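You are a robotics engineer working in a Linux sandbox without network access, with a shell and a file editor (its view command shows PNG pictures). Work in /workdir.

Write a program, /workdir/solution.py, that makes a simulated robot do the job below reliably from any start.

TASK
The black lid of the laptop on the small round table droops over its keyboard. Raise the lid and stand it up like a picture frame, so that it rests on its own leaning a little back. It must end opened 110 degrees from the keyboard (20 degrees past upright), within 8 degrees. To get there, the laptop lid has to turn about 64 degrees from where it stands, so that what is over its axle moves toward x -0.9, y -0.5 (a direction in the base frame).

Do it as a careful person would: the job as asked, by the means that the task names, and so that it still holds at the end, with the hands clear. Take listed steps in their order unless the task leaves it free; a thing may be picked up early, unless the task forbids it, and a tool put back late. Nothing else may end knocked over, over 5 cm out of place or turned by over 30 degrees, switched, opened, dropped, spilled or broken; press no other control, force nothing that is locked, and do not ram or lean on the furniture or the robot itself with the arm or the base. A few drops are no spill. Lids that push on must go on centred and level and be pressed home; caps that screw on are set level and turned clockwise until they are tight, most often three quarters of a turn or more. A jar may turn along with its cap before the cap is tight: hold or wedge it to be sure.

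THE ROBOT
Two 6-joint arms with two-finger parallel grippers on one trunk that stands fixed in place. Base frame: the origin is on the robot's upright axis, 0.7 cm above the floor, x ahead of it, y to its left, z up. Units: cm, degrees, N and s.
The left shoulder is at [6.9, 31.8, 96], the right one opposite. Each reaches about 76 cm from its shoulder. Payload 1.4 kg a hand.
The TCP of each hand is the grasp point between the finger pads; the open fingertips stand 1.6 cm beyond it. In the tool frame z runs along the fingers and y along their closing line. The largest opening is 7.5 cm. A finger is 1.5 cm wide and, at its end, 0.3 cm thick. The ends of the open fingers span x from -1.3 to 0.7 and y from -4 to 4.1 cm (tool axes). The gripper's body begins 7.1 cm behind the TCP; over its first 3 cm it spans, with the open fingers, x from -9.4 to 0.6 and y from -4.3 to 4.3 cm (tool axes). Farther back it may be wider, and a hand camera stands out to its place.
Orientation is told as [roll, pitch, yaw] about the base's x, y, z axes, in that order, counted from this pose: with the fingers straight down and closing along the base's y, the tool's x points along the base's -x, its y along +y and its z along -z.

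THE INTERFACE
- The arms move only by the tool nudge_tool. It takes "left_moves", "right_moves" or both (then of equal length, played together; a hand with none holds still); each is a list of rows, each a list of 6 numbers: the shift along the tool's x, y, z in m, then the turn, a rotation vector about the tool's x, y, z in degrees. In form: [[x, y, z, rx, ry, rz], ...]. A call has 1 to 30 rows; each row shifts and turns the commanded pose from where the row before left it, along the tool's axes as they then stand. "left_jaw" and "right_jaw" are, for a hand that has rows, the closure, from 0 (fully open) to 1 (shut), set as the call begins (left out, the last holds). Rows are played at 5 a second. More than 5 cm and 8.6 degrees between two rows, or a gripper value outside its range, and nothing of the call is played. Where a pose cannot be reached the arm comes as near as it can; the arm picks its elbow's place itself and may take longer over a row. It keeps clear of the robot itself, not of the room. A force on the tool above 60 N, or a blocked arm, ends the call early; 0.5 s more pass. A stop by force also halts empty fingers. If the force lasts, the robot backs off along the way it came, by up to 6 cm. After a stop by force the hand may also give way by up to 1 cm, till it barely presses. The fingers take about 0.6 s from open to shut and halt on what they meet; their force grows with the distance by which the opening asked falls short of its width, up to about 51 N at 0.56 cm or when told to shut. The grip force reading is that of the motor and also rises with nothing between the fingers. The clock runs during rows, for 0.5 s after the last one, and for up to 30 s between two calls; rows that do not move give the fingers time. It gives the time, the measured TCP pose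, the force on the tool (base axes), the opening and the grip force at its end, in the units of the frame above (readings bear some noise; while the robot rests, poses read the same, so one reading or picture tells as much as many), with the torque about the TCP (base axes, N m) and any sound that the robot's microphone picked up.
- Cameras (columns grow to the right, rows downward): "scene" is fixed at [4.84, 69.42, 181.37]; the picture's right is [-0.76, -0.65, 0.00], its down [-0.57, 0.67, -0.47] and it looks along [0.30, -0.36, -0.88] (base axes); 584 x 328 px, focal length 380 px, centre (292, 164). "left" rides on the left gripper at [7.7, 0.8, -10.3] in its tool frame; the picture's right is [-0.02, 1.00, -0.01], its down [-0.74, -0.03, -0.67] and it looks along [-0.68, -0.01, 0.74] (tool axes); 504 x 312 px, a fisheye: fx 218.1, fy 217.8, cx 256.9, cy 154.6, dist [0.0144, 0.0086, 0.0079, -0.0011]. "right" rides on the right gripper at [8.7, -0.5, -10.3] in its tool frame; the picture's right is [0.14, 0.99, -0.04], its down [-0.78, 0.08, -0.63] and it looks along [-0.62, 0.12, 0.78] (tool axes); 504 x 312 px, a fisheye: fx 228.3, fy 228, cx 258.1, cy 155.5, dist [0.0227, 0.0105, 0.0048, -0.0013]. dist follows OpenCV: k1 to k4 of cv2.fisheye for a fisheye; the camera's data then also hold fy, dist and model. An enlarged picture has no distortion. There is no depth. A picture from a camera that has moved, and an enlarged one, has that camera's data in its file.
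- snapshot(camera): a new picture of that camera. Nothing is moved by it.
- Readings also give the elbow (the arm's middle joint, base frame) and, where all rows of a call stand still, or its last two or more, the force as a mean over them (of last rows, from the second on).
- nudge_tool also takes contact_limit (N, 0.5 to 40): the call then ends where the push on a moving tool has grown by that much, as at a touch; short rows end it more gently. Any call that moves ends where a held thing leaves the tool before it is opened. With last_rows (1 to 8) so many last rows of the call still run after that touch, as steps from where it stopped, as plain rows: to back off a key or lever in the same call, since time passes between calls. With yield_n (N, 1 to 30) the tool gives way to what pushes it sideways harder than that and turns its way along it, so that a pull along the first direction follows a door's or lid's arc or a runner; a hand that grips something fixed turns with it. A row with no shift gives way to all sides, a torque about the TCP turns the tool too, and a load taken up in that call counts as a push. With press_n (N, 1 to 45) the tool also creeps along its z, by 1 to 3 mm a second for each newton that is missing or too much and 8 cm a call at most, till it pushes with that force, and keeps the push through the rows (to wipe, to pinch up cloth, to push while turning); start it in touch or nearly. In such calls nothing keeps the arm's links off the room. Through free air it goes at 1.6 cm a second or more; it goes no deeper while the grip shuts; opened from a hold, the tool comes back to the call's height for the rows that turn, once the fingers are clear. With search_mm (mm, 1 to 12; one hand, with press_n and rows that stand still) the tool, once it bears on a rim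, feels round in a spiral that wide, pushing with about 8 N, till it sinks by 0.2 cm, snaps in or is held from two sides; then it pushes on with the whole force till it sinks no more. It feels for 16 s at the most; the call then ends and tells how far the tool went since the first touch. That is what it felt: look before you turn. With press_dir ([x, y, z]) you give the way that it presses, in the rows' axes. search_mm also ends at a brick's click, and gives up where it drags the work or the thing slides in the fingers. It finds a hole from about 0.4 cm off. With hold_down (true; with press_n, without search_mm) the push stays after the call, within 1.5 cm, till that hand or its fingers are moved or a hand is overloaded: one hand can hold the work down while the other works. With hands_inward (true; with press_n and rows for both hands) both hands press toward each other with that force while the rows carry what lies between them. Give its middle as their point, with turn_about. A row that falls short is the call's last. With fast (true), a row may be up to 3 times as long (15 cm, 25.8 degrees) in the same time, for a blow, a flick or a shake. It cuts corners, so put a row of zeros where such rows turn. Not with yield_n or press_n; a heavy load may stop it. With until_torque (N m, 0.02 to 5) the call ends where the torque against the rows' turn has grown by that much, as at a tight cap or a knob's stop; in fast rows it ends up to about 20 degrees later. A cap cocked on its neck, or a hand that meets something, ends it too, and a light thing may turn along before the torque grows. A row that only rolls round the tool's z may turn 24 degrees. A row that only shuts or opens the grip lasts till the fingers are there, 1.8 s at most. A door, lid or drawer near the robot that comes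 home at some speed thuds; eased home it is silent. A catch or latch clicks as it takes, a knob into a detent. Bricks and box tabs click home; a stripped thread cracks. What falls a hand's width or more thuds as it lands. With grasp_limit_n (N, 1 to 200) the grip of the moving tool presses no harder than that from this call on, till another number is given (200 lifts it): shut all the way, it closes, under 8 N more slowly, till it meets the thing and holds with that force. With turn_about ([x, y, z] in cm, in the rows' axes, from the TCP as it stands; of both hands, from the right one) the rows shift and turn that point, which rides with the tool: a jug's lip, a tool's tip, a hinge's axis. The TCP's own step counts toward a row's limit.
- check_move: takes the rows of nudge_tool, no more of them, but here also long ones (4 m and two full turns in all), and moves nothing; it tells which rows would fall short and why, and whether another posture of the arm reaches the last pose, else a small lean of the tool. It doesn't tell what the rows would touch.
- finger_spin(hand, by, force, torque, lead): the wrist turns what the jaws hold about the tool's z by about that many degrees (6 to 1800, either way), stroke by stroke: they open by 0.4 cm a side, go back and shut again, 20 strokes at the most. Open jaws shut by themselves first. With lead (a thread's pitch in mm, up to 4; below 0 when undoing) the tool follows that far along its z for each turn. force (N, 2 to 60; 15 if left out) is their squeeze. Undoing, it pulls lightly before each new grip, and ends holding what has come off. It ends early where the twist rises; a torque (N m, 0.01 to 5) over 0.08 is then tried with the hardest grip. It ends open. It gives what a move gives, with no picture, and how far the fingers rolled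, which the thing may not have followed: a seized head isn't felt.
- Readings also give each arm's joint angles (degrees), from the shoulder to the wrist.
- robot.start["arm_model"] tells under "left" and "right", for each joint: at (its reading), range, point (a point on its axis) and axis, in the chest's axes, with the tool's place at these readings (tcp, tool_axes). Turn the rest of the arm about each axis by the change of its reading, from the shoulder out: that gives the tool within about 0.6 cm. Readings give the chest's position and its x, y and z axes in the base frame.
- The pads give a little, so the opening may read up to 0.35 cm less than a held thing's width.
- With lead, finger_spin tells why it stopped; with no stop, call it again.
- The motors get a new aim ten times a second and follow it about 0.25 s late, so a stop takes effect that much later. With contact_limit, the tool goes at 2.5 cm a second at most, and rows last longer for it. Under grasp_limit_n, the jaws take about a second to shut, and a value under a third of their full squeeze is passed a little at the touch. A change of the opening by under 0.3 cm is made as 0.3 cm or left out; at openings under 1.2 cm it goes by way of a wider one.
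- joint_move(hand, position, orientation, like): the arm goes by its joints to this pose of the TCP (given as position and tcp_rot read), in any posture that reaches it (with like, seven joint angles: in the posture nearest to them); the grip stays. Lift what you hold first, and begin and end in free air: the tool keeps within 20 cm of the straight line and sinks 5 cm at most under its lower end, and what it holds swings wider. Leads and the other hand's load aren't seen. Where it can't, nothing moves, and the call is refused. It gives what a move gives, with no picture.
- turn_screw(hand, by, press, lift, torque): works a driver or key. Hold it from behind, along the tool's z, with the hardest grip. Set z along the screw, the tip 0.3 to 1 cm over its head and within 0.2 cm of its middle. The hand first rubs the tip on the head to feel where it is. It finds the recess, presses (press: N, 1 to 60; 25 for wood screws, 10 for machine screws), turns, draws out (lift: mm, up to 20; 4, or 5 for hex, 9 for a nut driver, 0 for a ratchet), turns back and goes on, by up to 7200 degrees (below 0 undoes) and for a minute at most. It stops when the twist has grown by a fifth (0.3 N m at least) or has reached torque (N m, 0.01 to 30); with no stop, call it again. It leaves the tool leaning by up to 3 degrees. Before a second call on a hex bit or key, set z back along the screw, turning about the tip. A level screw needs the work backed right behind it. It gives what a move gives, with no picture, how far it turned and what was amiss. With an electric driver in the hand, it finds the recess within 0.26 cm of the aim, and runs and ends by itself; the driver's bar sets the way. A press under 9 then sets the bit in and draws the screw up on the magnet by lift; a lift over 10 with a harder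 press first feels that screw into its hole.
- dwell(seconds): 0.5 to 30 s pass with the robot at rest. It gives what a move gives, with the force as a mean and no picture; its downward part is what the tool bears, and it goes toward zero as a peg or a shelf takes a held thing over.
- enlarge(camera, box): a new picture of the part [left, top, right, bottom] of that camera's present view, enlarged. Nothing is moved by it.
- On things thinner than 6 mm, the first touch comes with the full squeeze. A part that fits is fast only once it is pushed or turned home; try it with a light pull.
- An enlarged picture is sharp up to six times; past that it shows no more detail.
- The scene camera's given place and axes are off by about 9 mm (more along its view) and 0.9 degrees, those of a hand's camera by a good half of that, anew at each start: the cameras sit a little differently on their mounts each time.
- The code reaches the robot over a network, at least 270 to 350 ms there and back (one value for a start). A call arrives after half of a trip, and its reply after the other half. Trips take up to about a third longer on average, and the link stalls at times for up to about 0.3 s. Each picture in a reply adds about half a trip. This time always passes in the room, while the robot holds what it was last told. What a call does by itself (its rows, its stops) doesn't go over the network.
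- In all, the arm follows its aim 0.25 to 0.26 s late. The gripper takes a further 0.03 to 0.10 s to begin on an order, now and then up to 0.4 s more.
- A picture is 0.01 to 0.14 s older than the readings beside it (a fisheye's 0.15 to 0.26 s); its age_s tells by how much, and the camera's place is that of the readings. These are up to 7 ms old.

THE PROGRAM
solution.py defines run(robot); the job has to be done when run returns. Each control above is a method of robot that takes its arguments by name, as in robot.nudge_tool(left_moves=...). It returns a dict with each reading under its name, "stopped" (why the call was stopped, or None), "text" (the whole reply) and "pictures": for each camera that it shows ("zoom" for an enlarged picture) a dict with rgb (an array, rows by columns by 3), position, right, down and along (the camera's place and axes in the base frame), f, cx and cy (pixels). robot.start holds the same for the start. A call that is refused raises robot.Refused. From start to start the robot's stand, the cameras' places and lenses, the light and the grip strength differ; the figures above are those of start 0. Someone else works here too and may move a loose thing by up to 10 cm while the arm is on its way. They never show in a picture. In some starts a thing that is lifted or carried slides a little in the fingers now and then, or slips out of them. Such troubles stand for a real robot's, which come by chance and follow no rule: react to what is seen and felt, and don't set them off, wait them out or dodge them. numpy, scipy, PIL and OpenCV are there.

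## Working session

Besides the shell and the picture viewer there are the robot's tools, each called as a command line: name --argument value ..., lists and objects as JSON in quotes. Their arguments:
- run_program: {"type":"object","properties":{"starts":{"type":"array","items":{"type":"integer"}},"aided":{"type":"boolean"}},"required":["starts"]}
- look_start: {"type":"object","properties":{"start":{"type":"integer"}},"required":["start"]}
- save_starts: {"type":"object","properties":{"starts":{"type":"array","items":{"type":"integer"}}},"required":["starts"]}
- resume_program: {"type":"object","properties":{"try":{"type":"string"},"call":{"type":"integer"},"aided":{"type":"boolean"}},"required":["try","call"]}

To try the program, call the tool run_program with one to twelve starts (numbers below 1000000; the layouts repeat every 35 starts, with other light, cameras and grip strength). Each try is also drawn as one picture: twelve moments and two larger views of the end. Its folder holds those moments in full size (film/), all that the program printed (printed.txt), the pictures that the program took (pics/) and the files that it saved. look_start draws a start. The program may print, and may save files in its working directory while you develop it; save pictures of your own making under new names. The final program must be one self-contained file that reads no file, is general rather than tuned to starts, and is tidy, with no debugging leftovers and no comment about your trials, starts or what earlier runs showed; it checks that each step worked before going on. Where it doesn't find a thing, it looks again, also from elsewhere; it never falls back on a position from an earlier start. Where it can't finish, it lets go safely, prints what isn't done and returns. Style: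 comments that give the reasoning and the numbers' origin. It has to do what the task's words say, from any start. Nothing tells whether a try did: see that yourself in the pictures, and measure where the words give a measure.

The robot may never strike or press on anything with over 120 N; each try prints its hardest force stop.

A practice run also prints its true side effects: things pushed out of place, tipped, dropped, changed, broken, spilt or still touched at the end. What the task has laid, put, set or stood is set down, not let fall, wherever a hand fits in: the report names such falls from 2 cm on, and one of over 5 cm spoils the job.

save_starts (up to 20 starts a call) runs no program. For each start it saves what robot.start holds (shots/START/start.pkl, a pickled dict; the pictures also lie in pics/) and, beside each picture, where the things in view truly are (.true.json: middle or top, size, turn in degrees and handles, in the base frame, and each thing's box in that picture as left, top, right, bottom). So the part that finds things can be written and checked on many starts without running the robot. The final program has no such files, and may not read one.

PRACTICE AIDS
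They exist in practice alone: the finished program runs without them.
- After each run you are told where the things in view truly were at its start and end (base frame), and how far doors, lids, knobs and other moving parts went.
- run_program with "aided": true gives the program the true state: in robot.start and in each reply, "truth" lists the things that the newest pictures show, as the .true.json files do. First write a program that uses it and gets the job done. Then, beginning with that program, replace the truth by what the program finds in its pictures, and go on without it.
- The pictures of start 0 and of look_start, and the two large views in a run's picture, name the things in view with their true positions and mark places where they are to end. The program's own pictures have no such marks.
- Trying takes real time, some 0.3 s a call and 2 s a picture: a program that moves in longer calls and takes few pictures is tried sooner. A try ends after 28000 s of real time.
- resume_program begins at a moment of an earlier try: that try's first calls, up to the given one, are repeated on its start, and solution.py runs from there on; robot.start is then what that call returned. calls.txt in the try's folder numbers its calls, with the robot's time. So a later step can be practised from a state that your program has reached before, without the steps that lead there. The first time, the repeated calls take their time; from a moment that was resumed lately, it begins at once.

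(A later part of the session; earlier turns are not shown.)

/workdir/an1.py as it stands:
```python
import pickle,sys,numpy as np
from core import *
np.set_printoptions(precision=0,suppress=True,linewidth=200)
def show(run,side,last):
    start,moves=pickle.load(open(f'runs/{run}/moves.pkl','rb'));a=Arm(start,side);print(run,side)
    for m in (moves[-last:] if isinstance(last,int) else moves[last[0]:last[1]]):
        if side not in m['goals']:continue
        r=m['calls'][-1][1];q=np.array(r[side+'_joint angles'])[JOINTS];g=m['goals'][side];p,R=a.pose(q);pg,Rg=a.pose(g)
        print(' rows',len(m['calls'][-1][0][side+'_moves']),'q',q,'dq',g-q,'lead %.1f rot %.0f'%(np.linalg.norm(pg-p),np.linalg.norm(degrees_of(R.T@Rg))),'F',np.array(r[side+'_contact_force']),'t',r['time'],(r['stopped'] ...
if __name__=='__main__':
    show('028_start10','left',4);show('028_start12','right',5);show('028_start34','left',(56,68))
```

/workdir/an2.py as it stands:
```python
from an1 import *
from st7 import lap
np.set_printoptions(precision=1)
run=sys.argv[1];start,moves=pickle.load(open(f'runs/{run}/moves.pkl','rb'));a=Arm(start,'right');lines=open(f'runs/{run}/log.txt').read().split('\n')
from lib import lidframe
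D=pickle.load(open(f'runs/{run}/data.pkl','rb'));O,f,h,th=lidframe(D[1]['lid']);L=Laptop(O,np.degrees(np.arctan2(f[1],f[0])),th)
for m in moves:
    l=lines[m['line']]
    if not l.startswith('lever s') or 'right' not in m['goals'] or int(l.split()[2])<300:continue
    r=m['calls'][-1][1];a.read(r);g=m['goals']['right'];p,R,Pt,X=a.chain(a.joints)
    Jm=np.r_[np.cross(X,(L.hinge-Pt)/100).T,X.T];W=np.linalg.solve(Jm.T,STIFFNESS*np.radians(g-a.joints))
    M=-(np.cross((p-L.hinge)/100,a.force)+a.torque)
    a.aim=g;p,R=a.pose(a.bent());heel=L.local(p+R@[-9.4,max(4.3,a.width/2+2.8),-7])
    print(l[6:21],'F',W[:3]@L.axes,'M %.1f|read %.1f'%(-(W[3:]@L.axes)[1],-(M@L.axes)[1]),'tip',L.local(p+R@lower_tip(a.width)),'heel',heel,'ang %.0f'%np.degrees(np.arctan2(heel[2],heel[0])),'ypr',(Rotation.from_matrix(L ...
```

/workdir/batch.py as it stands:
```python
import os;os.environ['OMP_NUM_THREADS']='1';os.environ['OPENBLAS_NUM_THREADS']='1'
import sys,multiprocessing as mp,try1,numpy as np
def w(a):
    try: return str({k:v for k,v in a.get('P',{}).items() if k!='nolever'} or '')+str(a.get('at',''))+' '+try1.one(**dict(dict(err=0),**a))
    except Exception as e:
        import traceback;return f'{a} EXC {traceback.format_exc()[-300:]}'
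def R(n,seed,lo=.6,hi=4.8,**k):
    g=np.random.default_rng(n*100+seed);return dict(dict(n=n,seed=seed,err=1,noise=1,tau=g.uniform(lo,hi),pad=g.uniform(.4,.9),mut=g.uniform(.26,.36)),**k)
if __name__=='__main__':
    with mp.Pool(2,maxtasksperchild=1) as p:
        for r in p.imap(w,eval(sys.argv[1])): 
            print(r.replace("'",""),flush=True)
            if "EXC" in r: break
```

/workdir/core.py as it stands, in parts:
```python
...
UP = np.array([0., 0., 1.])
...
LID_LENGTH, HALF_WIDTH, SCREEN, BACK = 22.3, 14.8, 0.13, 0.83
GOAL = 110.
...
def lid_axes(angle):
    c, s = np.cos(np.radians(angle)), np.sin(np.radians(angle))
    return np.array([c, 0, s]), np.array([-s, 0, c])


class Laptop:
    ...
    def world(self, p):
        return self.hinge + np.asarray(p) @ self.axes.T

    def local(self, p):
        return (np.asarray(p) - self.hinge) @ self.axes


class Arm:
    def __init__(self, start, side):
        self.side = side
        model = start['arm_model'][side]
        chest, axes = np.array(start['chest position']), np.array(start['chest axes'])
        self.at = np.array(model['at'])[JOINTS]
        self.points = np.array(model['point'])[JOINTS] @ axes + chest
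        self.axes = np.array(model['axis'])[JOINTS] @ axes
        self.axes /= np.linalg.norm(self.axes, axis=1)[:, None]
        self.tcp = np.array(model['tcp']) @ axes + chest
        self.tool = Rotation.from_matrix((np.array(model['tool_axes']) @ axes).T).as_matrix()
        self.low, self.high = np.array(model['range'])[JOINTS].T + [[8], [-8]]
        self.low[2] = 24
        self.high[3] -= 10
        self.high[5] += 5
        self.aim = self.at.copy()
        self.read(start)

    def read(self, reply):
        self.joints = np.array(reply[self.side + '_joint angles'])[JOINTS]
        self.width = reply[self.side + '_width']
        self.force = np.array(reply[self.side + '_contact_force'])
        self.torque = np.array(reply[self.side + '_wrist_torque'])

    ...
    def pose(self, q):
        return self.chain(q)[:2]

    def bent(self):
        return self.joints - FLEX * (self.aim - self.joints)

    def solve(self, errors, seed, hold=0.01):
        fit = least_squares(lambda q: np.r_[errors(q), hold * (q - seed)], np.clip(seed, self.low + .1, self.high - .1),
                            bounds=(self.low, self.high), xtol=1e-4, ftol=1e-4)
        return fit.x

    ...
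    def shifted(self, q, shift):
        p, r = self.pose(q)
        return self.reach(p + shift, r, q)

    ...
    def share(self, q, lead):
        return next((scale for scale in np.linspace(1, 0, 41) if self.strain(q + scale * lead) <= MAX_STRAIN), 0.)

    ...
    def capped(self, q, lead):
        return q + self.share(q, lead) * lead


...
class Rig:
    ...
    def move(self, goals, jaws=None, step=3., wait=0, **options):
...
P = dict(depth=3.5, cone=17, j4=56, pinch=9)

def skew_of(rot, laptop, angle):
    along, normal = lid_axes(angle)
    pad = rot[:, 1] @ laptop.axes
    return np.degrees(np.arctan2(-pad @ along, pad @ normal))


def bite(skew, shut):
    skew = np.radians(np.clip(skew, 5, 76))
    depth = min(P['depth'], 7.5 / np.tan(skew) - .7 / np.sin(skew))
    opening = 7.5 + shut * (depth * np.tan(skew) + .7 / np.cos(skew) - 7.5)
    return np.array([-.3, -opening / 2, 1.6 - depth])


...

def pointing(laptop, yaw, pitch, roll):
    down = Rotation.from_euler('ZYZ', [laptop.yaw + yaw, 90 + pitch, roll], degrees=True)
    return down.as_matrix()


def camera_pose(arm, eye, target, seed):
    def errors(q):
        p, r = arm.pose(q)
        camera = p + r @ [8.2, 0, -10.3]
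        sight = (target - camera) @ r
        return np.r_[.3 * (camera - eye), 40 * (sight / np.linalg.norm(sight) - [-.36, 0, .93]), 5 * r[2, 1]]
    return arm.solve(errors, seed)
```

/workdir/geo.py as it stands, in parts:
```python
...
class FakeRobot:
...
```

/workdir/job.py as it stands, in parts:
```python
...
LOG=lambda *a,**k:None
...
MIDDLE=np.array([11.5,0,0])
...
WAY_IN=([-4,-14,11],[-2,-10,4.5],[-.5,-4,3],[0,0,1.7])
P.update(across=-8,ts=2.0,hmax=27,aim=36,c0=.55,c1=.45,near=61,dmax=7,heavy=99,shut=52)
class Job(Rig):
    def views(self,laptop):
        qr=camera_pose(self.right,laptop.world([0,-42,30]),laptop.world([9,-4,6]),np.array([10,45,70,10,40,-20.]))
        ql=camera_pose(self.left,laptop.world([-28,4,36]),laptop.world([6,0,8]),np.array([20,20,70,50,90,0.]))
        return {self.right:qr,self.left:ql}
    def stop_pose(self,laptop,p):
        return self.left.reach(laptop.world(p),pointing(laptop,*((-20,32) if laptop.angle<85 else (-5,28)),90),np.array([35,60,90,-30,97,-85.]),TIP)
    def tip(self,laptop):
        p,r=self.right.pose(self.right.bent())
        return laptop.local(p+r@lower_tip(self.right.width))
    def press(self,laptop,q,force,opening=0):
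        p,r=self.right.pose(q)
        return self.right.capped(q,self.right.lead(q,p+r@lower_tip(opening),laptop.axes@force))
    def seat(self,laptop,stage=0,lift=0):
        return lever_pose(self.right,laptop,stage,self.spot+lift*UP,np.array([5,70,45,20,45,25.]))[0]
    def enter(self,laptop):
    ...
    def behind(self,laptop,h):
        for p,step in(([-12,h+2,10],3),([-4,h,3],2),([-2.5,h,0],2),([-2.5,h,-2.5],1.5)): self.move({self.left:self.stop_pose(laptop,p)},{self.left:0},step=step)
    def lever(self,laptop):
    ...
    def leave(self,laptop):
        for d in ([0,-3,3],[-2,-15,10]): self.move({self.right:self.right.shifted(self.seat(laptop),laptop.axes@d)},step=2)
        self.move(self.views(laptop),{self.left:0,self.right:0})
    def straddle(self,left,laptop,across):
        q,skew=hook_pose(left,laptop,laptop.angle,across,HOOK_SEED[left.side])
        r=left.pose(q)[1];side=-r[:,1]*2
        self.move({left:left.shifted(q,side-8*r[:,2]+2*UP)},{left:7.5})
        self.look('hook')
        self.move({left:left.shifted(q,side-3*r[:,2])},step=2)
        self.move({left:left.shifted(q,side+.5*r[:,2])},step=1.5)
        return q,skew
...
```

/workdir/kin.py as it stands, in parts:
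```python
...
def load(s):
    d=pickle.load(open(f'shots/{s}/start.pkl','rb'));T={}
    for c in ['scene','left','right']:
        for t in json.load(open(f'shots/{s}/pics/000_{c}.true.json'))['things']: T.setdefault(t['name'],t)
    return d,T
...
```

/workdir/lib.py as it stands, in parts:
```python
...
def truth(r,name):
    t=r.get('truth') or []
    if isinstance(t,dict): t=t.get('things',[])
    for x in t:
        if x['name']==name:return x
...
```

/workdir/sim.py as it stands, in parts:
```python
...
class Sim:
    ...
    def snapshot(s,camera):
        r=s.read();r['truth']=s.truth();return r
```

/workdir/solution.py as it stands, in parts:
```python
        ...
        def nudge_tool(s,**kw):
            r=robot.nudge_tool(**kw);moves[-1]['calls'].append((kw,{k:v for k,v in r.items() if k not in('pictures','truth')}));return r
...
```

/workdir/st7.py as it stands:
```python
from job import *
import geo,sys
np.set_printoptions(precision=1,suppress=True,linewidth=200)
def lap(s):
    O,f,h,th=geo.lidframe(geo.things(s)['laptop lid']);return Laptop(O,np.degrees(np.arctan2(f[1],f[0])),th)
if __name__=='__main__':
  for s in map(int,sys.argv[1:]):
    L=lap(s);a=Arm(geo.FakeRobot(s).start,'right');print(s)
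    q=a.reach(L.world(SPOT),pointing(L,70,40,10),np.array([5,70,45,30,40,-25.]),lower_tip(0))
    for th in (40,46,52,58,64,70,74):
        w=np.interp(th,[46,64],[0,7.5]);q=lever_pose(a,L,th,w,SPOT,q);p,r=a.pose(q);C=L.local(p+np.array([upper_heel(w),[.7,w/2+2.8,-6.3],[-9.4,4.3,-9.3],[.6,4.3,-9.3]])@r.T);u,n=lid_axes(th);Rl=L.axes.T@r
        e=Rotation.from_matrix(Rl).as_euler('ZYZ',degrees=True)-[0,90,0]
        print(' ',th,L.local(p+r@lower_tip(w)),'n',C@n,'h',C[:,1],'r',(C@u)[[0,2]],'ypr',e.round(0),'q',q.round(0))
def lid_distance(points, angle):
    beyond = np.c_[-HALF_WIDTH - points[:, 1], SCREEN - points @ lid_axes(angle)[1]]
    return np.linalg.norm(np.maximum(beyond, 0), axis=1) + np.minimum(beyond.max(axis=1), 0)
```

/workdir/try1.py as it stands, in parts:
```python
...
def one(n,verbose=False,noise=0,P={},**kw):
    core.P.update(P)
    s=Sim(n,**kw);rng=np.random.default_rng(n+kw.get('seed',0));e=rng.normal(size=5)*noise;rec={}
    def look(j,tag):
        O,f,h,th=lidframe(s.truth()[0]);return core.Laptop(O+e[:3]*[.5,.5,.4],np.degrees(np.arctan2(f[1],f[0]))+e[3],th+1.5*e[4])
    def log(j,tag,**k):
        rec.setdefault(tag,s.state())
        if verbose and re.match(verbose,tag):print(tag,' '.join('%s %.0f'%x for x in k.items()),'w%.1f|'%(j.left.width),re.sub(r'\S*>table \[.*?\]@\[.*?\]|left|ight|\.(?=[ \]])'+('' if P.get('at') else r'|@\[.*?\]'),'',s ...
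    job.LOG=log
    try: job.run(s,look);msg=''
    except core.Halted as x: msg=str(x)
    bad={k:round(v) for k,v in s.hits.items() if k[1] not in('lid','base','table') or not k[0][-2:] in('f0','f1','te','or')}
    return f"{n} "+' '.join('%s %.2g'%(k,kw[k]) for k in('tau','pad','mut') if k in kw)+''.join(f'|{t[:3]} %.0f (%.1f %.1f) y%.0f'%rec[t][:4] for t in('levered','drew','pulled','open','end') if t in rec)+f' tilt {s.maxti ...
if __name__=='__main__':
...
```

```bash
cd /workdir && cut -c1-90 runs/032_start34/calls.txt | sed -n 40,70p; cat > replay.py <<'E'
import sys; sys.path.insert(0,'/workdir')
import pickle, numpy as np
from lib import truth
def run(robot):
    start,moves=pickle.load(open('/workdir/runs/032_start34/moves.pkl','rb'))
    for m in moves:
        if 27<=m['line']<=33:
            for kw,_ in m['calls']: r=robot.nudge_tool(**kw)
            t=truth(robot.snapshot(camera='right'),'laptop lid')
            print(m['line'],t['now'],t['pivot'],r['left_position'],r['left_contact_force'])
E
cp replay.py solution.py
```

```text
40 71.5 s nudge_tool
41 71.8 s snapshot
42 72.2 s snapshot
43 72.7 s snapshot
44 74.2 s nudge_tool
45 76.7 s nudge_tool
46 80.7 s nudge_tool
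47 84.8 s nudge_tool
48 85.2 s snapshot
49 87.1 s nudge_tool
50 88.6 s nudge_tool
51 90.8 s nudge_tool
52 92.3 s nudge_tool
53 93.7 s nudge_tool
54 94.9 s nudge_tool
55 96.2 s nudge_tool
56 97.4 s nudge_tool
57 98.7 s nudge_tool
58 100.0 s nudge_tool
59 101.2 s nudge_tool
60 103.5 s nudge_tool
61 105.1 s nudge_tool
62 107.0 s nudge_tool
63 111.1 s nudge_tool
64 111.4 s snapshot
65 112.0 s snapshot
66 112.5 s snapshot
67 116.5 s nudge_tool
68 118.2 s nudge_tool
69 118.5 s snapshot
70 119.0 s snapshot
```

resume_program --try "032_start34" --call 48 --aided true

```text
start 34: the program ran to its end; ended at 103 s after 18 calls; force stops 0; side effects: laptop was pushed out of place; laptop lid is still touched; picture: runs/033_start34/film.png
truly, at the start (base frame, cm): laptop lid middle [65.5, 0.5, 83.4], turned to 48.7 degrees (shut 0.0, open 130.0); parts carton middle [52.3, 31.9, 77.6], turned 138.0 degrees; parts box lid middle [59.6, 24.8, 77.8], turned 77.0 degrees; small screwdriver middle [34.5, 15.8, 73.8], turned -51.0 degrees; small parts box middle [59.6, 24.8, 75.5], turned 77.0 degrees; small screwdriver middle [39.2, -4.4, 73.8], turned 128.0 degrees; adapter lead middle [65.8, -21.1, 73.5]; water bottle middle [72.7, 22.0, 86.7], turned 105.0 degrees; bottle cap middle [72.7, 22.0, 101.6], turned 105.0 degrees
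truly, at the end (base frame, cm): laptop lid middle [62.2, 1.0, 85.1], turned to 55.7 degrees (shut 0.0, open 130.0); laptop middle [69.5, -0.1, 76.0], turned 171.0 degrees; laptop cable plug middle [64.5, -15.0, 75.6], turned 171.0 degrees; bottle cap middle [72.7, 22.0, 101.6], turned 105.0 degrees; water bottle middle [72.7, 22.0, 86.7], turned 105.0 degrees; adapter lead middle [65.0, -21.1, 74.8]; usb cable middle [79.5, -13.2, 75.0]; parts box lid middle [59.6, 24.8, 77.8], turned 77.0 degrees; usb plug middle [85.2, 1.3, 74.0], turned 95.0 degrees; small parts box middle [59.6, 24.8, 75.5], turned 77.0 degrees; usb adapter middle [68.7, -24.5, 70.8], turned 9.0 degrees; small screwdriver middle [39.2, -4.4, 73.8], turned 128.0 degrees; parts carton middle [52.3, 31.9, 77.6], turned 138.0 degrees; small screwdriver middle [34.5, 15.8, 73.8], turned -51.0 degrees
truly, parts that move: laptop lid turns from 0 (shut) to 130 (open) degrees: 48.7 at the start, 48.4 to 55.8 on the way, 55.7 at the end
27 55.8 [56.2, -13.0, 74.6] [67.24, 0.22, 94.16] [5.6, -3.5, -0.2]
27 55.6 [56.2, -13.0, 74.6] [68.8, -0.39, 93.09] [-11.4, 5.0, 1.7]
27 55.6 [56.2, -13.0, 74.6] [67.65, -0.36, 91.11] [6.1, -2.3, 4.5]
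28 55.6 [56.2, -13.0, 74.6] [67.37, -0.52, 91.07] [11.5, -3.0, 2.1]
29 55.6 [56.1, -13.0, 74.6] [66.44, -0.34, 91.59] [-5.7, 3.8, 1.2]
30 55.6 [56.0, -13.0, 74.6] [65.5, -0.29, 92.14] [-2.1, 2.1, 2.8]
31 55.6 [56.0, -13.0, 74.6] [65.01, -0.26, 92.39] [0.7, 1.5, 3.1]
32 55.7 [56.0, -12.9, 74.6] [64.08, -0.19, 92.84] [-0.6, 2.8, 4.5]
33 55.7 [55.9, -12.9, 74.6] [62.95, -0.01, 93.44] [12.2, -2.3, 7.9]
```

```bash
cd /workdir && cp aided.py solution.py; python an2.py 032_start34 | cut -c1-170; python an2.py 032_start12 | tail -8| cut -c1-170; python an2.py 032_start10 | tail -12| cut -c1-170
```

```text
s 300 heave 0 s F [ 22.    7.7 -12.2] M -6.3|read -1.2 tip [ 15.1 -11.6   0.5] heel [ 13.4 -10.3  14.4] ang 47 ypr [51. 38. 13.]
s 320 heave 1 s F [-44.4 -12.1  -9.6] M 6.8|read -1.2 tip [ 15.6 -12.    0.5] heel [ 13.4 -10.2  14.4] ang 47 ypr [51. 38. 11.]
s 340 heave 3 s F [ 45.6  16.1 -12.2] M -11.5|read -0.5 tip [ 16.1 -12.2   0.5] heel [ 13.3 -10.1  14.4] ang 47 ypr [51. 38. 10.]
s 340 heave 5 s F [ 89.5  31.  -14.2] M -20.4|read -0.3 tip [ 16.2 -12.3   0.5] heel [ 13.3 -10.2  14.4] ang 47 ypr [51. 37. 10.]
s 340 heave 8 s F [ 28.2  13.6 -12. ] M -8.5|read -0.3 tip [ 16.2 -12.1   0.7] heel [ 13.3 -10.1  14.5] ang 48 ypr [51. 37. 10.]
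s 360 heave 10  F [ 37.   17.3 -12. ] M -10.6|read 0.5 tip [ 16.5 -12.3   0.7] heel [ 13.2 -10.1  14.6] ang 48 ypr [51. 37. 10.]
s 360 heave 13  F [ 70.5  29.1 -13.9] M -17.4|read 0.8 tip [ 16.3 -12.1   0.7] heel [ 13.1 -10.1  14.7] ang 48 ypr [52. 37. 10.]
s 360 heave 16  F [ 51.7  24.7 -14.3] M -13.8|read 1.1 tip [ 15.5 -11.5   0.9] heel [12.6 -9.9 14.9] ang 50 ypr [55. 37. 13.]
s 380 heave 18  F [ 70.7  30.9 -15.9] M -17.5|read 1.0 tip [ 14.7 -11.2   0.8] heel [11.9 -9.8 15.1] ang 52 ypr [60. 36. 16.]
s 400 heave 18  F [124.8  45.9 -18.9] M -28.2|read 0.8 tip [ 13.5 -10.5   1.2] heel [10.6 -9.5 15.8] ang 56 ypr [66. 35. 20.]
s 420 heave 16  F [ 12.6  13.9 -16.1] M -5.7|read 0.6 tip [ 13.4 -10.4   1.4] heel [ 9.9 -9.3 16.2] ang 59 ypr [69. 34. 21.]
s 440 heave 14  F [ 10.   12.2 -16.2] M -5.1|read 1.1 tip [ 13.6 -10.5   1.4] heel [ 9.4 -9.1 16.4] ang 60 ypr [70. 34. 20.]
s 460 heave 13  F [ 75.   29.  -16.9] M -18.4|read 0.7 tip [ 14.4 -11.1   1.2] heel [ 9.3 -9.  16.2] ang 60 ypr [68. 35. 17.]
s 480 heave 13  F [ 84.3  31.3 -17.4] M -20.8|read 1.0 tip [ 15.1 -11.7   1.3] heel [ 9.1 -8.9 16.3] ang 61 ypr [66. 35. 16.]
s 480 heave 15  F [-34.6  -0.4 -15.5] M 3.5|read 0.5 tip [ 15.2 -11.7   1.4] heel [ 9.1 -9.  16.4] ang 61 ypr [66. 35. 15.]
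s 500 heave 15  F [ 84.8  32.  -16.8] M -21.2|read 1.0 tip [ 15.6 -12.    1.6] heel [ 8.6 -8.9 16.5] ang 62 ypr [66. 35. 14.]
s 500 heave 2 s F [ 16.9   3.1 -11.5] M -5.7|read -1.2 tip [ 15.4 -11.7   0.4] heel [ 7.2 -8.1 14.8] ang 64 ypr [69. 38.  9.]
s 500 heave 5 s F [-31.5  -5.1 -12.2] M 4.0|read -1.4 tip [ 15.5 -11.7   0.5] heel [ 7.2 -8.2 14.8] ang 64 ypr [69. 38.  8.]
s 520 heave 7 s F [175.6  35.  -13.9] M -39.3|read -0.3 tip [ 15.6 -11.9   0.3] heel [ 7.3 -8.2 14.6] ang 63 ypr [68. 38.  7.]
s 520 heave 10  F [-88.  -14.4 -14.3] M 15.1|read -0.9 tip [ 15.5 -11.8   0.6] heel [ 7.1 -8.2 14.8] ang 64 ypr [69. 39.  7.]
s 520 heave 13  F [ 96.9  21.7 -15. ] M -23.6|read -0.2 tip [ 15.5 -11.7   0.3] heel [ 7.1 -8.2 14.5] ang 64 ypr [69. 39.  7.]
s 520 heave 16  F [-135.   -22.   -14.8] M 23.8|read -0.2 tip [ 15.4 -11.6   0.3] heel [ 7.  -8.1 14.5] ang 64 ypr [70. 39.  7.]
s 520 heave 17  F [ 49.1  13.9 -15.4] M -14.2|read -0.3 tip [ 15.4 -11.6   0.3] heel [ 7.1 -8.2 14.5] ang 64 ypr [69. 39.  7.]
s 520 heave 19  F [  1.2   5.2 -15.2] M -4.5|read -0.2 tip [ 15.4 -11.7   0.3] heel [ 7.  -8.2 14.5] ang 64 ypr [70. 39.  7.]
s 360 heave 5 s F [  3.1   2.2 -10.7] M -3.3|read -0.8 tip [ 16.  -11.9  -0. ] heel [12.7 -9.6 13.9] ang 48 ypr [54. 38.  9.]
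s 360 heave 7 s F [-114.6  -27.5   -8.3] M 19.6|read -0.3 tip [ 16.  -11.8   0.1] heel [12.6 -9.6 14. ] ang 48 ypr [54. 38.  9.]
s 380 heave 10  F [-55.  -11.2  -9.4] M 7.5|read 0.1 tip [ 16.5 -12.1   0.2] heel [12.5 -9.5 14. ] ang 48 ypr [54. 37.  8.]
s 380 heave 13  F [ 35.   14.1 -12.2] M -10.3|read 0.3 tip [ 16.1 -12.1   0.1] heel [12.4 -9.7 14.1] ang 49 ypr [55. 37. 10.]
s 380 heave 15  F [-11.7   3.7 -12. ] M -1.2|read 0.6 tip [ 15.4 -11.8   0. ] heel [12.1 -9.7 14.2] ang 50 ypr [58. 37. 12.]
s 400 heave 17  F [-31.3   0.1 -13.1] M 2.6|read 1.0 tip [ 14.6 -11.4   0.1] heel [11.1 -9.4 14.5] ang 53 ypr [63. 37. 16.]
s 420 heave 18  F [-81.1 -10.2 -14.2] M 12.5|read 0.7 tip [ 13.6 -10.7   0.4] heel [ 9.9 -9.1 15.2] ang 57 ypr [68. 36. 19.]
s 440 heave 17  F [-96.5 -14.  -14.4] M 15.6|read 1.1 tip [ 13.7 -10.6   0.5] heel [ 9.3 -8.9 15.5] ang 59 ypr [70. 35. 19.]
s 460 heave 16  F [ 17.6  10.8 -15.8] M -7.1|read 1.0 tip [ 14.1 -10.7   0.6] heel [ 9.  -8.8 15.6] ang 60 ypr [69. 35. 17.]
s 480 heave 16  F [ 99.3  28.8 -17.4] M -23.5|read 0.8 tip [ 14.6 -11.    0.6] heel [ 8.6 -8.6 15.6] ang 61 ypr [69. 35. 16.]
s 500 heave 16  F [-31.2  -1.  -15.5] M 2.4|read 0.8 tip [ 15.2 -11.3   0.8] heel [ 8.1 -8.5 15.8] ang 63 ypr [69. 35. 14.]
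s 520 heave 16  F [-63.9  -8.1 -16.4] M 9.3|read 0.9 tip [ 15.  -11.3   1.1] heel [ 7.7 -8.5 16. ] ang 64 ypr [69. 36. 13.]
```

```bash
cd /workdir && cat > st19.py <<'E'
from st7 import *
def hook2(arm, laptop, angle, across, seed, sign):
    along, normal = lid_axes(angle)
    edge = LID_LENGTH * along + SCREEN * normal + [0, across, 0]
    F=np.diag([1,sign,1.])
    def errors(q):
        p, r = arm.pose(q);r=r@F
        skew = skew_of(r, laptop, angle)
        off = laptop.local(p + r @ bite(skew, 0)) - edge
        return np.r_[[10, 2, 10] * off, 30 * r[:, 1] @ laptop.axes[:, 1], .05 * (skew - 15), 3 * r[:, 2] @ laptop.axes[:, 1], .5 * max(0, q[3] - P['j4'])]
    q = arm.solve(errors, seed)
    return q, skew_of(arm.pose(q)[1]@F, laptop, angle)
if __name__=='__main__':
  st=geo.FakeRobot(12).start
  a=Arm(st,'left');b=Arm(st,'right');P['j4']=68
  for s in range(35):
    L=lap(s);th=L.angle
    l=[hook2(a,L,th,h,np.array([30,65,30,50,88,j7]),sg)[1] for h,j7,sg in((0,100,1),(4,100,1),(0,-70,-1),(4,-70,-1))]
    r=[hook2(b,L,th,h,np.array([20,65,30,50,88,j7]),sg)[1] for h,j7,sg in((0,-60,1),(-6,-60,1),(-12,-60,1),(-6,110,-1))]
    print(s,L.hinge[:2].round(0),'th %.0f'%th,'L',np.round(l).astype(int),'R',np.round(r).astype(int))
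E
python st19.py
```

```text
0 [48. 33.] th 46 L [50 50 53 52] R [119 119 120 122]
1 [55. -9.] th 63 L [71 69 73 70] R [47 44 41 38]
2 [51. -1.] th 62 L [53 51 57 54] R [43 40 38 27]
3 [54. -3.] th 60 L [65 63 68 65] R [49 45 43 34]
4 [54.  1.] th 49 L [76 74 78 76] R [71 66 62 61]
5 [52.  6.] th 52 L [63 61 66 64] R [69 64 59 57]
6 [53.  1.] th 65 L [49 46 54 51] R [52 47 44 41]
7 [48. 37.] th 46 L [54 54 56 55] R [119 120 120 123]
8 [56. -9.] th 50 L [102  97 101  97] R [67 62 58 55]
9 [48. 38.] th 64 L [34 33 36 35] R [104 105 105 107]
10 [57.  3.] th 51 L [77 75 79 76] R [76 72 68 69]
11 [57. -2.] th 46 L [95 93 95 93] R [74 69 65 64]
12 [59. -3.] th 62 L [71 69 73 71] R [62 55 51 50]
13 [55.  1.] th 60 L [62 59 65 62] R [57 53 49 46]
14 [56.  1.] th 58 L [70 69 72 70] R [63 55 51 48]
15 [53.  1.] th 62 L [55 53 59 56] R [50 46 43 35]
16 [58. -1.] th 61 L [70 68 72 70] R [64 58 53 52]
17 [52. -6.] th 49 L [82 79 83 81] R [61 56 54 52]
18 [55. -4.] th 46 L [92 89 91 89] R [74 70 66 66]
19 [51. 34.] th 47 L [56 56 59 58] R [119 120 120 122]
20 [52. -5.] th 55 L [70 67 73 70] R [54 50 48 45]
21 [52. -8.] th 55 L [75 73 77 75] R [52 49 47 44]
22 [53. -9.] th 62 L [68 66 71 68] R [43 41 38 35]
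23 [53. -1.] th 48 L [76 73 77 76] R [69 65 61 60]
24 [52.  3.] th 55 L [62 60 65 63] R [60 53 50 45]
25 [57. -7.] th 61 L [76 73 77 75] R [54 49 46 42]
26 [51.  4.] th 49 L [68 66 71 69] R [69 64 59 56]
27 [58.  1.] th 63 L [65 63 67 65] R [63 56 51 49]
28 [52. -8.] th 55 L [75 73 77 75] R [50 47 45 42]
29 [54. -1.] th 55 L [67 65 70 68] R [64 58 54 52]
30 [53.  2.] th 65 L [50 49 54 52] R [49 45 42 49]
31 [57. -7.] th 55 L [89 86 89 86] R [62 55 52 48]
32 [53.  5.] th 52 L [65 64 68 66] R [66 61 56 53]
33 [59. -0.] th 46 L [98 95 98 95] R [82 78 75 76]
34 [59.  2.] th 49 L [89 86 89 87] R [80 76 71 73]
```

```bash
cd /workdir && cp job.py job_v4.py && cp core.py core_v4.py && python - <<'E'
s=open('core.py').read()
a=s.index('def skew_of');b=s.index('def pointing')
s=s[:a]+'''def pad_normal(arm, rot):
    return rot[:, 1] * arm.mirror


def skew_of(arm, rot, laptop, angle):
    along, normal = lid_axes(angle)
    pad = pad_normal(arm, rot) @ laptop.axes
    return np.degrees(np.arctan2(-pad @ along, pad @ normal))


def bite(arm, skew, shut=0):
    skew = np.radians(np.clip(skew, 5, 76))
    depth = min(P['depth'], 7.5 / np.tan(skew) - .7 / np.sin(skew))
    opening = 7.5 + shut * (depth * np.tan(skew) + .7 / np.cos(skew) - 7.5)
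    return np.array([-.3, -arm.mirror * opening / 2, 1.6 - depth])


def hook_pose(arm, laptop, angle, across, seed=np.array([25, 65, 30, 50, 88, -65.]), shut=0, wrist=56):
    along, normal = lid_axes(angle)
    edge = LID_LENGTH * along + SCREEN * normal + [0, across, 0]

    def errors(q):
        p, r = arm.pose(q)
        skew = skew_of(arm, r, laptop, angle)
        off = laptop.local(p + r @ bite(arm, skew, shut)) - edge
        return np.r_[[10, 2, 10] * off, 30 * r[:, 1] @ laptop.axes[:, 1],
                     .05 * (skew - 15), 3 * r[:, 2] @ laptop.axes[:, 1], .5 * max(0, q[3] - wrist)]
    q = arm.solve(errors, seed)
    return q, skew_of(arm, arm.pose(q)[1], laptop, angle)


'''+s[b:]
s=s.replace("        self.side = side\n","        self.side, self.mirror = side, -1 if side == 'left' else 1\n")
open('core.py','w').write(s)

s=open('job.py').read()
a=s.index('    def straddle');
s=s[:a]+'''    def straddle(self,arm,laptop,across,wrist=56):
        q,skew=hook_pose(arm,laptop,laptop.angle,across,wrist=wrist)
        r=arm.pose(q)[1];pad=pad_normal(arm,r)
        self.move({arm:arm.shifted(q,-2*pad-8*r[:,2]+2*UP)},{arm:7.5})
        self.look('hook')
        self.move({arm:arm.shifted(q,-2*pad-3*r[:,2])},step=2)
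        self.move({arm:arm.shifted(q,-2*pad+.5*r[:,2])},step=1.5)
        return q,skew
    def unhook(self,arm,shut=0):
        q=arm.bent();r=arm.pose(q)[1];side=-pad_normal(arm,r)*2*(1-shut)
        self.move({arm:q},step=2,grasp_limit_n=8)
        self.move({arm:arm.shifted(q,side-1*r[:,2])},{arm:7.5},step=2,wait=2,grasp_limit_n=200)
        self.move({arm:arm.shifted(q,side-8*r[:,2]+2*UP)},step=2);LOG(self,'off')
    def release(self,laptop):
        self.move({self.right:self.press(laptop,self.seat(laptop),[0,0,-2])},step=2)
        self.move({self.right:self.seat(laptop,lift=1.5)})
    def drag(self,arm,laptop,way,across,held):
        q,skew=self.straddle(arm,laptop,across,62)
        down,level,d,trail=4.,None,0.,[]
        for k in range(30):
            there=Laptop(laptop.world([-d,-.05*d,0]),laptop.yaw,laptop.angle)
            q,skew=hook_pose(arm,there,laptop.angle,across,q,wrist=62);p,r=arm.pose(q)
            if not k: pad=bite(arm,skew)
            q=arm.shifted(q,r@(bite(arm,skew)-pad));p,r=arm.pose(q)
            goals={arm:arm.capped(q,arm.lead(q,p+r@pad,laptop.axes@[-(2+.6*down) if k else -2,0,-down]))}
            if held: goals[self.right]=self.press(there,self.seat(there),[-2 if k else 0,0,-6-down])
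            self.move(goals,step=1.2,wait=int(not k))
            p,r=arm.pose(arm.bent());f,_,z=there.local(p+r@pad)
            if not k: level,front=z,f
            rise=z-level;LOG(self,'drag',d=d*10,s=skew,V=down,rise=rise*10,lag=(f-front)*10)
            if rise<.4: trail=[]
            trail.append(goals)
            if rise>2 or d-(f-front)>way-.5: break
            down=np.clip(down+np.clip(8*(rise-.25),-1,5),4,20)
            if rise<.7 or down==20: d+=1.2
        self.look('dragged')
        for goals in trail[-2::-1] if rise>1 else []: self.move(goals,step=1.2)
        self.unhook(arm)
        if held: self.release(there)
        return there
    def pull(self,laptop,goal,sparing):
        left,right=self.left,self.right;across=P['across'];hinge_axis=-laptop.axes[:,1]
        angle=laptop.angle;seat=self.seat(laptop)
        q,skew=self.straddle(left,laptop,across);r=left.pose(q)[1]
        self.move({right:self.press(laptop,seat,[2,0,-26])},step=1.5)
        def felt():
            p,r=left.pose(left.bent());f,_,z=laptop.local(p+r@[-.3,left.width/2,bite(left,skew)[2]])
            return np.degrees(np.arctan2(z,f)),np.hypot(f,z)
        self.move({left:q+left.lead(q,left.pose(q)[0],4*pad_normal(left,r)+3*r[:,2])},step=1.5,wait=1)
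        first=radius=felt()[1];LOG(self,'straddled',skew=skew,est=felt()[0],r=first*10)
        torque=stuck=0;shut=0
        if angle>90: goal+=felt()[0]-angle
        for k in range(60):
            wanted=min(4,goal+1-angle)
            step=wanted*np.interp(skew,[40,65],[1,.25])
            if shut or torque>P['ts'] and skew<P['shut'] and angle<85: shut=min(1,shut+.25)
            q,skew=hook_pose(left,laptop,angle+step,across,q,shut,P['j4'])
            along,normal=lid_axes(angle+step);p,r=left.pose(q);pad=bite(left,skew,shut);span=np.hypot(2*pad[1],1.6-pad[2])/100
            near=np.clip(np.interp(skew,[35,55,68],[P['c0'],P['c1'],0])*(torque-1.5)/span,3,40)*(shut==1)
            force=(torque-near*span)*100/LID_LENGTH
            for cone in range(P['cone'],36,3):
                inward=2+max((force+near+3)*np.tan(np.radians(skew+step-cone)),.7*force)+np.clip(6*(radius-first),0,6)
                push=force*normal-inward*along
                lead=left.lead(q,p+r@pad,laptop.axes@push,near*span*hinge_axis);share=left.share(q,lead)
                if share==1: break
            grip=((force+2*near)*np.cos(np.radians(skew))+inward*np.sin(np.radians(skew)))/2
            hold=self.press(laptop,seat,[np.clip(-.45*push[0]+2,0,7.5),0,-30])
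            self.move({left:q+share*lead,right:hold},{left:0 if shut==1 else 2*pad[1]},step=1.5,wait=1,grasp_limit_n=float(max(8,grip)) if shut==1 else 200)
            before,(angle,radius)=angle,felt()
            LOG(self,'pull',c=cone,j4=left.aim[3],s=skew,T=torque*10,I=inward,F=force,Q=near,est=angle,r=radius*10,z=10*(self.tip(laptop)-self.spot)[2])
            if k%8==0: self.look('pulling')
            torque=np.clip(share*torque+np.clip(.16*(.8*wanted-angle+before),-.55,.15 if 0<shut<1 else .55),0,6.5)
            stuck=stuck+1 if angle-before<.5 and (share<1 or torque==6.5) else 0
            if goal-angle<1 or stuck>=3 or abs(radius-LID_LENGTH)>3.5 or sparing and torque>np.interp(skew,[45,52,70],[7,3.3,2.2]): break
        self.unhook(left,shut)
        self.release(laptop)
        return goal-angle>8
    def restore(self,laptop,home):
        left=self.left
        f,h,_=home.local(laptop.world(MIDDLE))-MIDDLE+[1.5,.7,0]
        ahead=min(-f,6);heading=np.clip(-h/max(-f,5)*2,-.12,.12)*(-f>6)
        swing=heading+np.radians(home.yaw-laptop.yaw)
        h=np.clip(-250*swing/max(ahead,1),-12,12);way=ahead*(1+h*h/300)
        self.behind(laptop,h)
        for f in np.linspace(0,way,int(way)+2):
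            q=self.stop_pose(laptop,[f,h+f*h*11.5/(300+h*h),-1.2])
            self.move({left:q+left.lead(q,left.pose(q)[0],laptop.axes@[4,0,-2])},step=1)
        LOG(self,'restored',h=h,way=way*10)
        self.move({left:self.stop_pose(laptop,[way-5,h,1.5])},step=2)
        self.move({left:self.stop_pose(laptop,[way-14,h+2,8])})
def run(robot,look):
    job=Job(robot);left,right=job.left,job.right
    job.look=lambda tag:look(job,tag)
    laptop=job.look('start')
    job.move(job.views(laptop),{left:0,right:0})
    home=laptop=job.look('views')
    def again(tag):
        job.move({left:job.views(laptop)[left]},{left:0});LOG(job,tag);return job.look('between')
    def drawn(): return MIDDLE[0]-home.local(laptop.world(MIDDLE))[0]
    def skew(across=P['across'],wrist=56): return hook_pose(left,laptop,laptop.angle,across,wrist=wrist)[1]
    job.enter(laptop);stiff=levered=False;drags=0
    for k in range(P.get('tries',8)):
        if laptop.angle>GOAL-3.5: break
        way=min(12-drawn(),(skew()-P['aim'])/2.5)
        if not levered and skew()>(P['lev2'] if stiff else 48) and laptop.angle<64:
            stiff|=job.lever(laptop);laptop=again('levered%d'%drags);levered=True
        elif (stiff or skew()>72) and way>2.5 and drags<2:
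            if skew(2,62)<77: laptop=job.drag(left,laptop,way,2 if skew(-3,62)>72 else -3,True)
            else:
                job.leave(laptop)
                job.move({left:camera_pose(left,laptop.world([-30,26,38]),laptop.world([0,0,8]),np.array([20,20,70,50,90,0.]))})
                laptop=job.drag(right,laptop,way,-2,False)
                job.move({right:right.shifted(right.aim,laptop.axes@[-2,-14,3])});job.move({right:job.views(laptop)[right]})
                laptop=again('Rdrew');job.enter(laptop)
            laptop=again('drew');levered=False;drags+=1
        elif skew()<78:
            stiff|=job.pull(laptop,GOAL-3*(laptop.angle<90),way>2.5 and drags<2);laptop=again('pulled%d'%drags)
        else: break
    job.leave(laptop)
    laptop=job.look('end');LOG(job,'open')
    for k in range(5):
        if drawn()<3: break
        job.restore(laptop,home);laptop=again('back')
    LOG(job,'end')
'''
s=s.replace("shut=52)","shut=52,lev2=54)")
open('job.py','w').write(s)
s=open('try1.py').read()
s=s.replace("f'|{t[:3]} %.0f (%.1f %.1f) y%.0f'%rec[t][:4] for t in('levered','drew','pulled','open','end') if t in rec","f'|{t[:3]} %.0f (%.0f %.0f) y%.0f'%rec[t][:4] for t in rec if t.startswith(('levered','Rdrew','drew','pulled','open','end'))")
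open('try1.py','w').write(s)
s=open('batch.py').read().replace("mut=g.uniform(.26,.36)","mut=g.uniform(.26,.6)")
open('batch.py','w').write(s)
E
time python batch.py "[R(n,1,3.4,5.2) for n in (1,2,4,5,8,10,11,12,14,16,17,22,23,26,31,33,34)]"
```

```text
 1 tau 5.1 pad 0.58 mut 0.53|dre 64 (-12 0) y10|pul 98 (-12 1) y11|ope 103 (-12 1) y12|end 103 (-2 -1) y-1 tilt 10 lead 37 t 386  
 2 tau 5.2 pad 0.67 mut 0.43|lev 62 (0 0) y0|pul 63 (1 -0) y3|dre 64 (-11 -1) y5|pul 103 (-11 -1) y6|ope 118 (-11 -1) y6|end 117 (-1 -1) y6 tilt 62 lead 37 t 219 {(lid, table): 19} 
 4 tau 4.6 pad 0.59 mut 0.28|lev 53 (-1 -0) y-2|dre 53 (-12 -1) y-6|lev 58 (-12 -1) y-7|pul 102 (-15 -0) y-7|ope 109 (-15 -0) y-7|end 109 (-2 -0) y-1 tilt 6 lead 37 t 260  
 5 tau 5.2 pad 0.72 mut 0.4|lev 57 (0 0) y0|dre 57 (-10 -0) y-2|pul 108 (-10 -0) y-1|ope 108 (-10 -0) y-1|end 108 (-2 -1) y-3 tilt 7 lead 38 t 177  
 8 tau 3.5 pad 0.55 mut 0.34|lev 59 (-0 -0) y-0|dre 59 (-11 -1) y9|lev 69 (-11 -1) y9|pul 108 (-11 -1) y9|ope 108 (-11 -1) y9|end 108 (-2 -2) y-1 tilt 0 lead 37 t 214  
 10 tau 4.5 pad 0.41 mut 0.32|lev 56 (-1 0) y-2|dre 56 (-12 -0) y2|lev 56 (-12 -0) y2|pul 101 (-16 0) y4|ope 113 (-16 0) y4|end 113 (-3 -2) y-3 tilt 4 lead 38 t 267  
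 11 tau 5 pad 0.44 mut 0.54|lev 46 (-1 -0) y-2|Rdr 46 (-12 -1) y-9|dre 46 (-12 -1) y-10|lev 46 (-12 -1) y-12|pul 48 (-12 -1) y-11|ope 54 (-16 1) y1|end 54 (-3 -0) y0 tilt 7 lead 37 t 379  
 12 tau 4.2 pad 0.5 mut 0.35|dre 62 (-14 -0) y7|pul 104 (-14 0) y8|ope 116 (-14 0) y8|end 115 (-1 -3) y1 tilt 64 lead 35 t 163 {(lid, table): 21} 
 14 tau 4.8 pad 0.55 mut 0.33|lev 58 (-1 -0) y-1|dre 58 (-12 -0) y-4|pul 104 (-14 1) y-3|ope 116 (-14 1) y-2|end 116 (-3 -0) y1 tilt 0 lead 37 t 245  
 16 tau 3.8 pad 0.77 mut 0.51|lev 61 (0 -0) y0|dre 62 (-11 2) y20|lev 62 (-11 2) y20|pul 106 (-11 2) y20|ope 112 (-11 2) y21|end 111 (-2 -1) y-3 tilt 0 lead 37 t 256 {(rightcam, table): 11, (base, water bottle): 7, (rightcam, leftf0_3): 3, (leftcam, lid): 16} 
 17 tau 4.1 pad 0.55 mut 0.49|lev 58 (-0 -0) y-1|dre 59 (-13 -0) y2|pul 109 (-13 -0) y2|ope 109 (-13 -0) y2|end 109 (-2 -0) y0 tilt 6 lead 36 t 203  
 22 tau 4.7 pad 0.47 mut 0.5|lev 63 (-0 0) y-0|dre 63 (-11 1) y13|pul 101 (-11 1) y14|ope 116 (-11 1) y14|end 116 (-3 -0) y1 tilt 8 lead 37 t 210 {(base, water bottle): 17, (leftcam, lid): 4} 
 23 tau 4.7 pad 0.82 mut 0.41|lev 55 (0 -0) y-0|dre 55 (-12 -0) y3|pul 110 (-12 0) y3|ope 110 (-12 0) y3|end 110 (-2 -1) y1 tilt 3 lead 37 t 180  
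 26 tau 3.8 pad 0.63 mut 0.45|lev 56 (-0 -0) y-0|dre 57 (-13 -0) y-3|pul 108 (-13 -1) y-3|ope 108 (-13 -1) y-3|end 108 (-3 -2) y-11 tilt 3 lead 38 t 179 {(rightcam, lid): 7} 
 31 tau 4.6 pad 0.53 mut 0.36|lev 56 (-0 -0) y-0|Rdr 56 (-11 -1) y-2|dre 56 (-11 -1) y-2|lev 56 (-12 -1) y-2|pul 64 (-14 -1) y-1|ope 110 (-14 -1) y-0|end 110 (-2 -0) y2 tilt 0 lead 39 t 282  
 33 tau 4.2 pad 0.66 mut 0.4|lev 46 (-0 3) y3|Rdr 46 (-11 -2) y-31|dre 46 (-11 -2) y-31|lev 46 (-12 -3) y-33|pul 52 (-12 -3) y-34|ope 107 (-12 -3) y-37|end 107 (-2 -5) y-16 tilt 7 lead 37 t 295 {(lid, small parts box): 21} 
 34 tau 5.2 pad 0.54 mut 0.53|lev 52 (-1 -0) y-2|dre 52 (-1 -0) y-2|lev 55 (-1 -0) y-3|lev 56 (-2 -0) y-4|pul 56 (-2 -0) y-4|ope 57 (-2 -0) y-3|end 57 (-2 -0) y-3 tilt 5 lead 38 t 277  
real	1m17.489s
user	2m28.885s
sys	0m0.222s
```

```bash
cd /workdir && cat > tr.py <<'E'
import sys,batch,try1
from batch import R
print(try1.one(verbose=sys.argv[2],**eval(sys.argv[1])))
E
python tr.py "R(12,1,3.4,5.2)" 'pull|strad|off' | cut -c1-175 | tail -32
```

```text
pull c 17 j4 75 s 50 T 25 I 17 F 9 Q 7 est 65 r 212 z 2 w6.1| th 63.3 d(-13.8 -0.0) yaw 7.4 tilt 0.0 f0>lid [-23 -2 -7] f1>lid [7 1 -3] rf1>base [8 3 -30]
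pull c 17 j4 78 s 50 T 30 I 21 F 10 Q 11 est 66 r 212 z 2 w6.1| th 63.4 d(-13.8 -0.0) yaw 7.4 tilt 0.0 f0>lid [-29 -3 -9] f1>lid [10 1 -5] rf1>base [8 3 -30]
pull c 20 j4 79 s 50 T 35 I 23 F 11 Q 15 est 66 r 212 z 2 w6.1| th 63.5 d(-13.8 -0.0) yaw 7.4 tilt 0.0 f0>lid [-34 -3 -9] f1>lid [14 2 -7] rf1>base [8 3 -30]
pull c 23 j4 80 s 50 T 40 I 23 F 13 Q 19 est 66 r 212 z 2 w6.0| th 63.9 d(-13.8 0.0) yaw 7.4 tilt 0.0 f0>lid [-38 -4 -8] f1>lid [17 2 -8] rf1>base [9 4 -32]
pull c 26 j4 79 s 49 T 44 I 23 F 14 Q 22 est 67 r 212 z 2 w5.7| th 65.0 d(-13.8 0.0) yaw 7.4 tilt 0.0 f0>lid [-42 -5 -6] f1>lid [21 3 -9] rf1>base [9 5 -32]
pull c 26 j4 80 s 48 T 47 I 24 F 14 Q 26 est 69 r 213 z 2 w5.3| th 67.1 d(-13.8 0.0) yaw 7.5 tilt 0.0 f0>lid [-41 -10 -14] f1>lid [21 6 -3] rf1>base [8 3 -31]
pull c 26 j4 79 s 46 T 49 I 24 F 14 Q 29 est 71 r 213 z 2 w5.1| th 68.4 d(-13.8 0.0) yaw 7.5 tilt 0.0 f0>lid [-45 -7 -14] f1>lid [24 5 -2] rf1>base [7 0 -26]
pull c 26 j4 79 s 44 T 52 I 25 F 15 Q 33 est 73 r 214 z 2 w4.8| th 70.7 d(-13.8 0.0) yaw 7.5 tilt 0.0 f0>lid [-47 -9 -17] f1>lid [28 6 -1] rf1>base [9 5 -32]
pull c 26 j4 78 s 42 T 53 I 24 F 15 Q 36 est 77 r 215 z 2 w4.3| th 73.8 d(-13.8 0.0) yaw 7.5 tilt 0.0 f0>lid [-49 -8 -19] f1>lid [31 6 0] rf1>base [7 -0 -26]
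pull c 23 j4 77 s 39 T 53 I 26 F 15 Q 39 est 80 r 215 z 2 w3.9| th 77.5 d(-13.8 0.0) yaw 7.6 tilt 0.0 f0>lid [-50 -11 -24] f1>lid [34 8 3] rf1>base [9 5 -32]
pull c 20 j4 76 s 35 T 52 I 26 F 15 Q 40 est 84 r 216 z 2 w3.6| th 81.0 d(-13.8 0.0) yaw 7.6 tilt 0.0 f0>lid [-50 -12 -28] f1>lid [35 9 5] rf1>base [8 4 -32]
pull c 17 j4 75 s 32 T 51 I 26 F 15 Q 40 est 87 r 217 z 2 w3.4| th 84.2 d(-13.8 0.0) yaw 7.6 tilt 0.0 f0>lid [-49 -12 -32] f1>lid [35 9 7] rf1>base [8 3 -31]
pull c 17 j4 72 s 29 T 51 I 24 F 15 Q 40 est 91 r 218 z 2 w3.1| th 87.9 d(-13.8 0.0) yaw 7.6 tilt 0.0 f0>lid [-47 -11 -33] f1>lid [35 9 10] rf1>base [8 3 -31]
pull c 17 j4 69 s 27 T 50 I 21 F 15 Q 40 est 95 r 218 z 2 w2.8| th 91.7 d(-13.8 0.0) yaw 7.6 tilt 0.0 f0>lid [-45 -12 -34] f1>lid [34 10 13] rf1>base [8 3 -31]
pull c 17 j4 67 s 24 T 49 I 18 F 15 Q 40 est 99 r 219 z 2 w2.5| th 95.7 d(-13.8 0.0) yaw 7.7 tilt 0.0 f0>lid [-43 -13 -35] f1>lid [34 10 15] rf1>base [8 3 -31]
pull c 17 j4 64 s 21 T 48 I 18 F 14 Q 40 est 103 r 219 z 2 w2.3| th 99.7 d(-13.7 0.0) yaw 7.7 tilt 0.0 f0>lid [-41 -12 -37] f1>lid [33 10 18] rf1>base [7 2 -31]
pull c 17 j4 62 s 19 T 47 I 18 F 14 Q 40 est 107 r 220 z 2 w2.1| th 103.6 d(-13.7 0.0) yaw 7.7 tilt 0.0 f0>lid [-39 -11 -40] f1>lid [32 9 20] rf1>base [6 2 -31]
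off  w7.5| th 103.6 d(-13.7 0.0) yaw 7.7 tilt 0.0 rf1>base [6 2 -30]
pulled1  w0.0| th 103.6 d(-13.7 0.0) yaw 7.7 tilt 0.0 
straddled skew 17 est 106 r 205 w7.5| th 103.6 d(-13.7 0.1) yaw 7.8 tilt 0.0 f0>lid [-3 -0 -2] rf1>base [3 3 -27]
pull c 17 j4 56 s 16 T 0 I 2 F 0 Q 0 est 106 r 215 z 2 w7.5| th 103.7 d(-13.7 0.1) yaw 7.8 tilt 0.0 f0>lid [-3 -0 -1] rf1>base [3 3 -31]
pull c 17 j4 57 s 16 T 4 I 9 F 2 Q 0 est 106 r 214 z 2 w7.5| th 103.7 d(-13.7 0.1) yaw 7.8 tilt 0.0 f0>lid [-5 -0 -6] rf1>base [3 3 -31]
pull c 17 j4 59 s 16 T 9 I 10 F 4 Q 0 est 106 r 214 z 2 w7.5| th 103.7 d(-13.7 0.1) yaw 7.8 tilt 0.0 f0>lid [-6 -0 -9] rf1>base [3 3 -31]
pull c 17 j4 60 s 16 T 14 I 11 F 6 Q 0 est 106 r 213 z 2 w7.5| th 103.7 d(-13.7 0.1) yaw 7.8 tilt 0.0 f0>lid [-8 -1 -11] rf1>base [4 3 -31]
pull c 17 j4 61 s 16 T 19 I 13 F 9 Q 0 est 106 r 213 z 2 w7.5| th 103.7 d(-13.7 0.1) yaw 7.8 tilt 0.0 f0>lid [-10 -1 -14] rf1>base [4 3 -31]
pull c 17 j4 63 s 16 T 24 I 14 F 11 Q 0 est 106 r 213 z 2 w7.5| th 103.7 d(-13.7 0.1) yaw 7.8 tilt 0.0 f0>lid [-11 -1 -16] rf1>base [5 3 -31]
pull c 17 j4 64 s 16 T 30 I 16 F 13 Q 0 est 106 r 213 z 2 w7.5| th 103.7 d(-13.7 0.1) yaw 7.9 tilt 0.0 f0>lid [-13 -2 -18] rf1>base [6 3 -30]
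pull c 17 j4 65 s 16 T 35 I 18 F 16 Q 0 est 107 r 212 z 2 w7.5| th 103.9 d(-13.7 0.1) yaw 7.9 tilt 0.0 f0>lid [-13 -3 -19] rf1>base [7 3 -30]
pull c 17 j4 66 s 16 T 39 I 18 F 18 Q 0 est 120 r 179 z 2 w7.5| th 115.6 d(-13.7 0.1) yaw 7.9 tilt 0.0 f0>lid [-13 -1 -14] rf1>base [7 3 -30]
off  w7.5| th 115.6 d(-13.7 0.1) yaw 8.0 tilt 0.0 rf1>base [7 3 -30]
pulled1  w0.0| th 115.6 d(-13.7 0.1) yaw 8.0 tilt 0.0 
12 tau 4.2 pad 0.5 mut 0.35|dre 62 (-14 -0) y7|pul 104 (-14 0) y8|ope 116 (-14 0) y8|end 115 (-1 -3) y1 tilt 64 lead 35 t 163 {('lid', 'table'): 21} 
```

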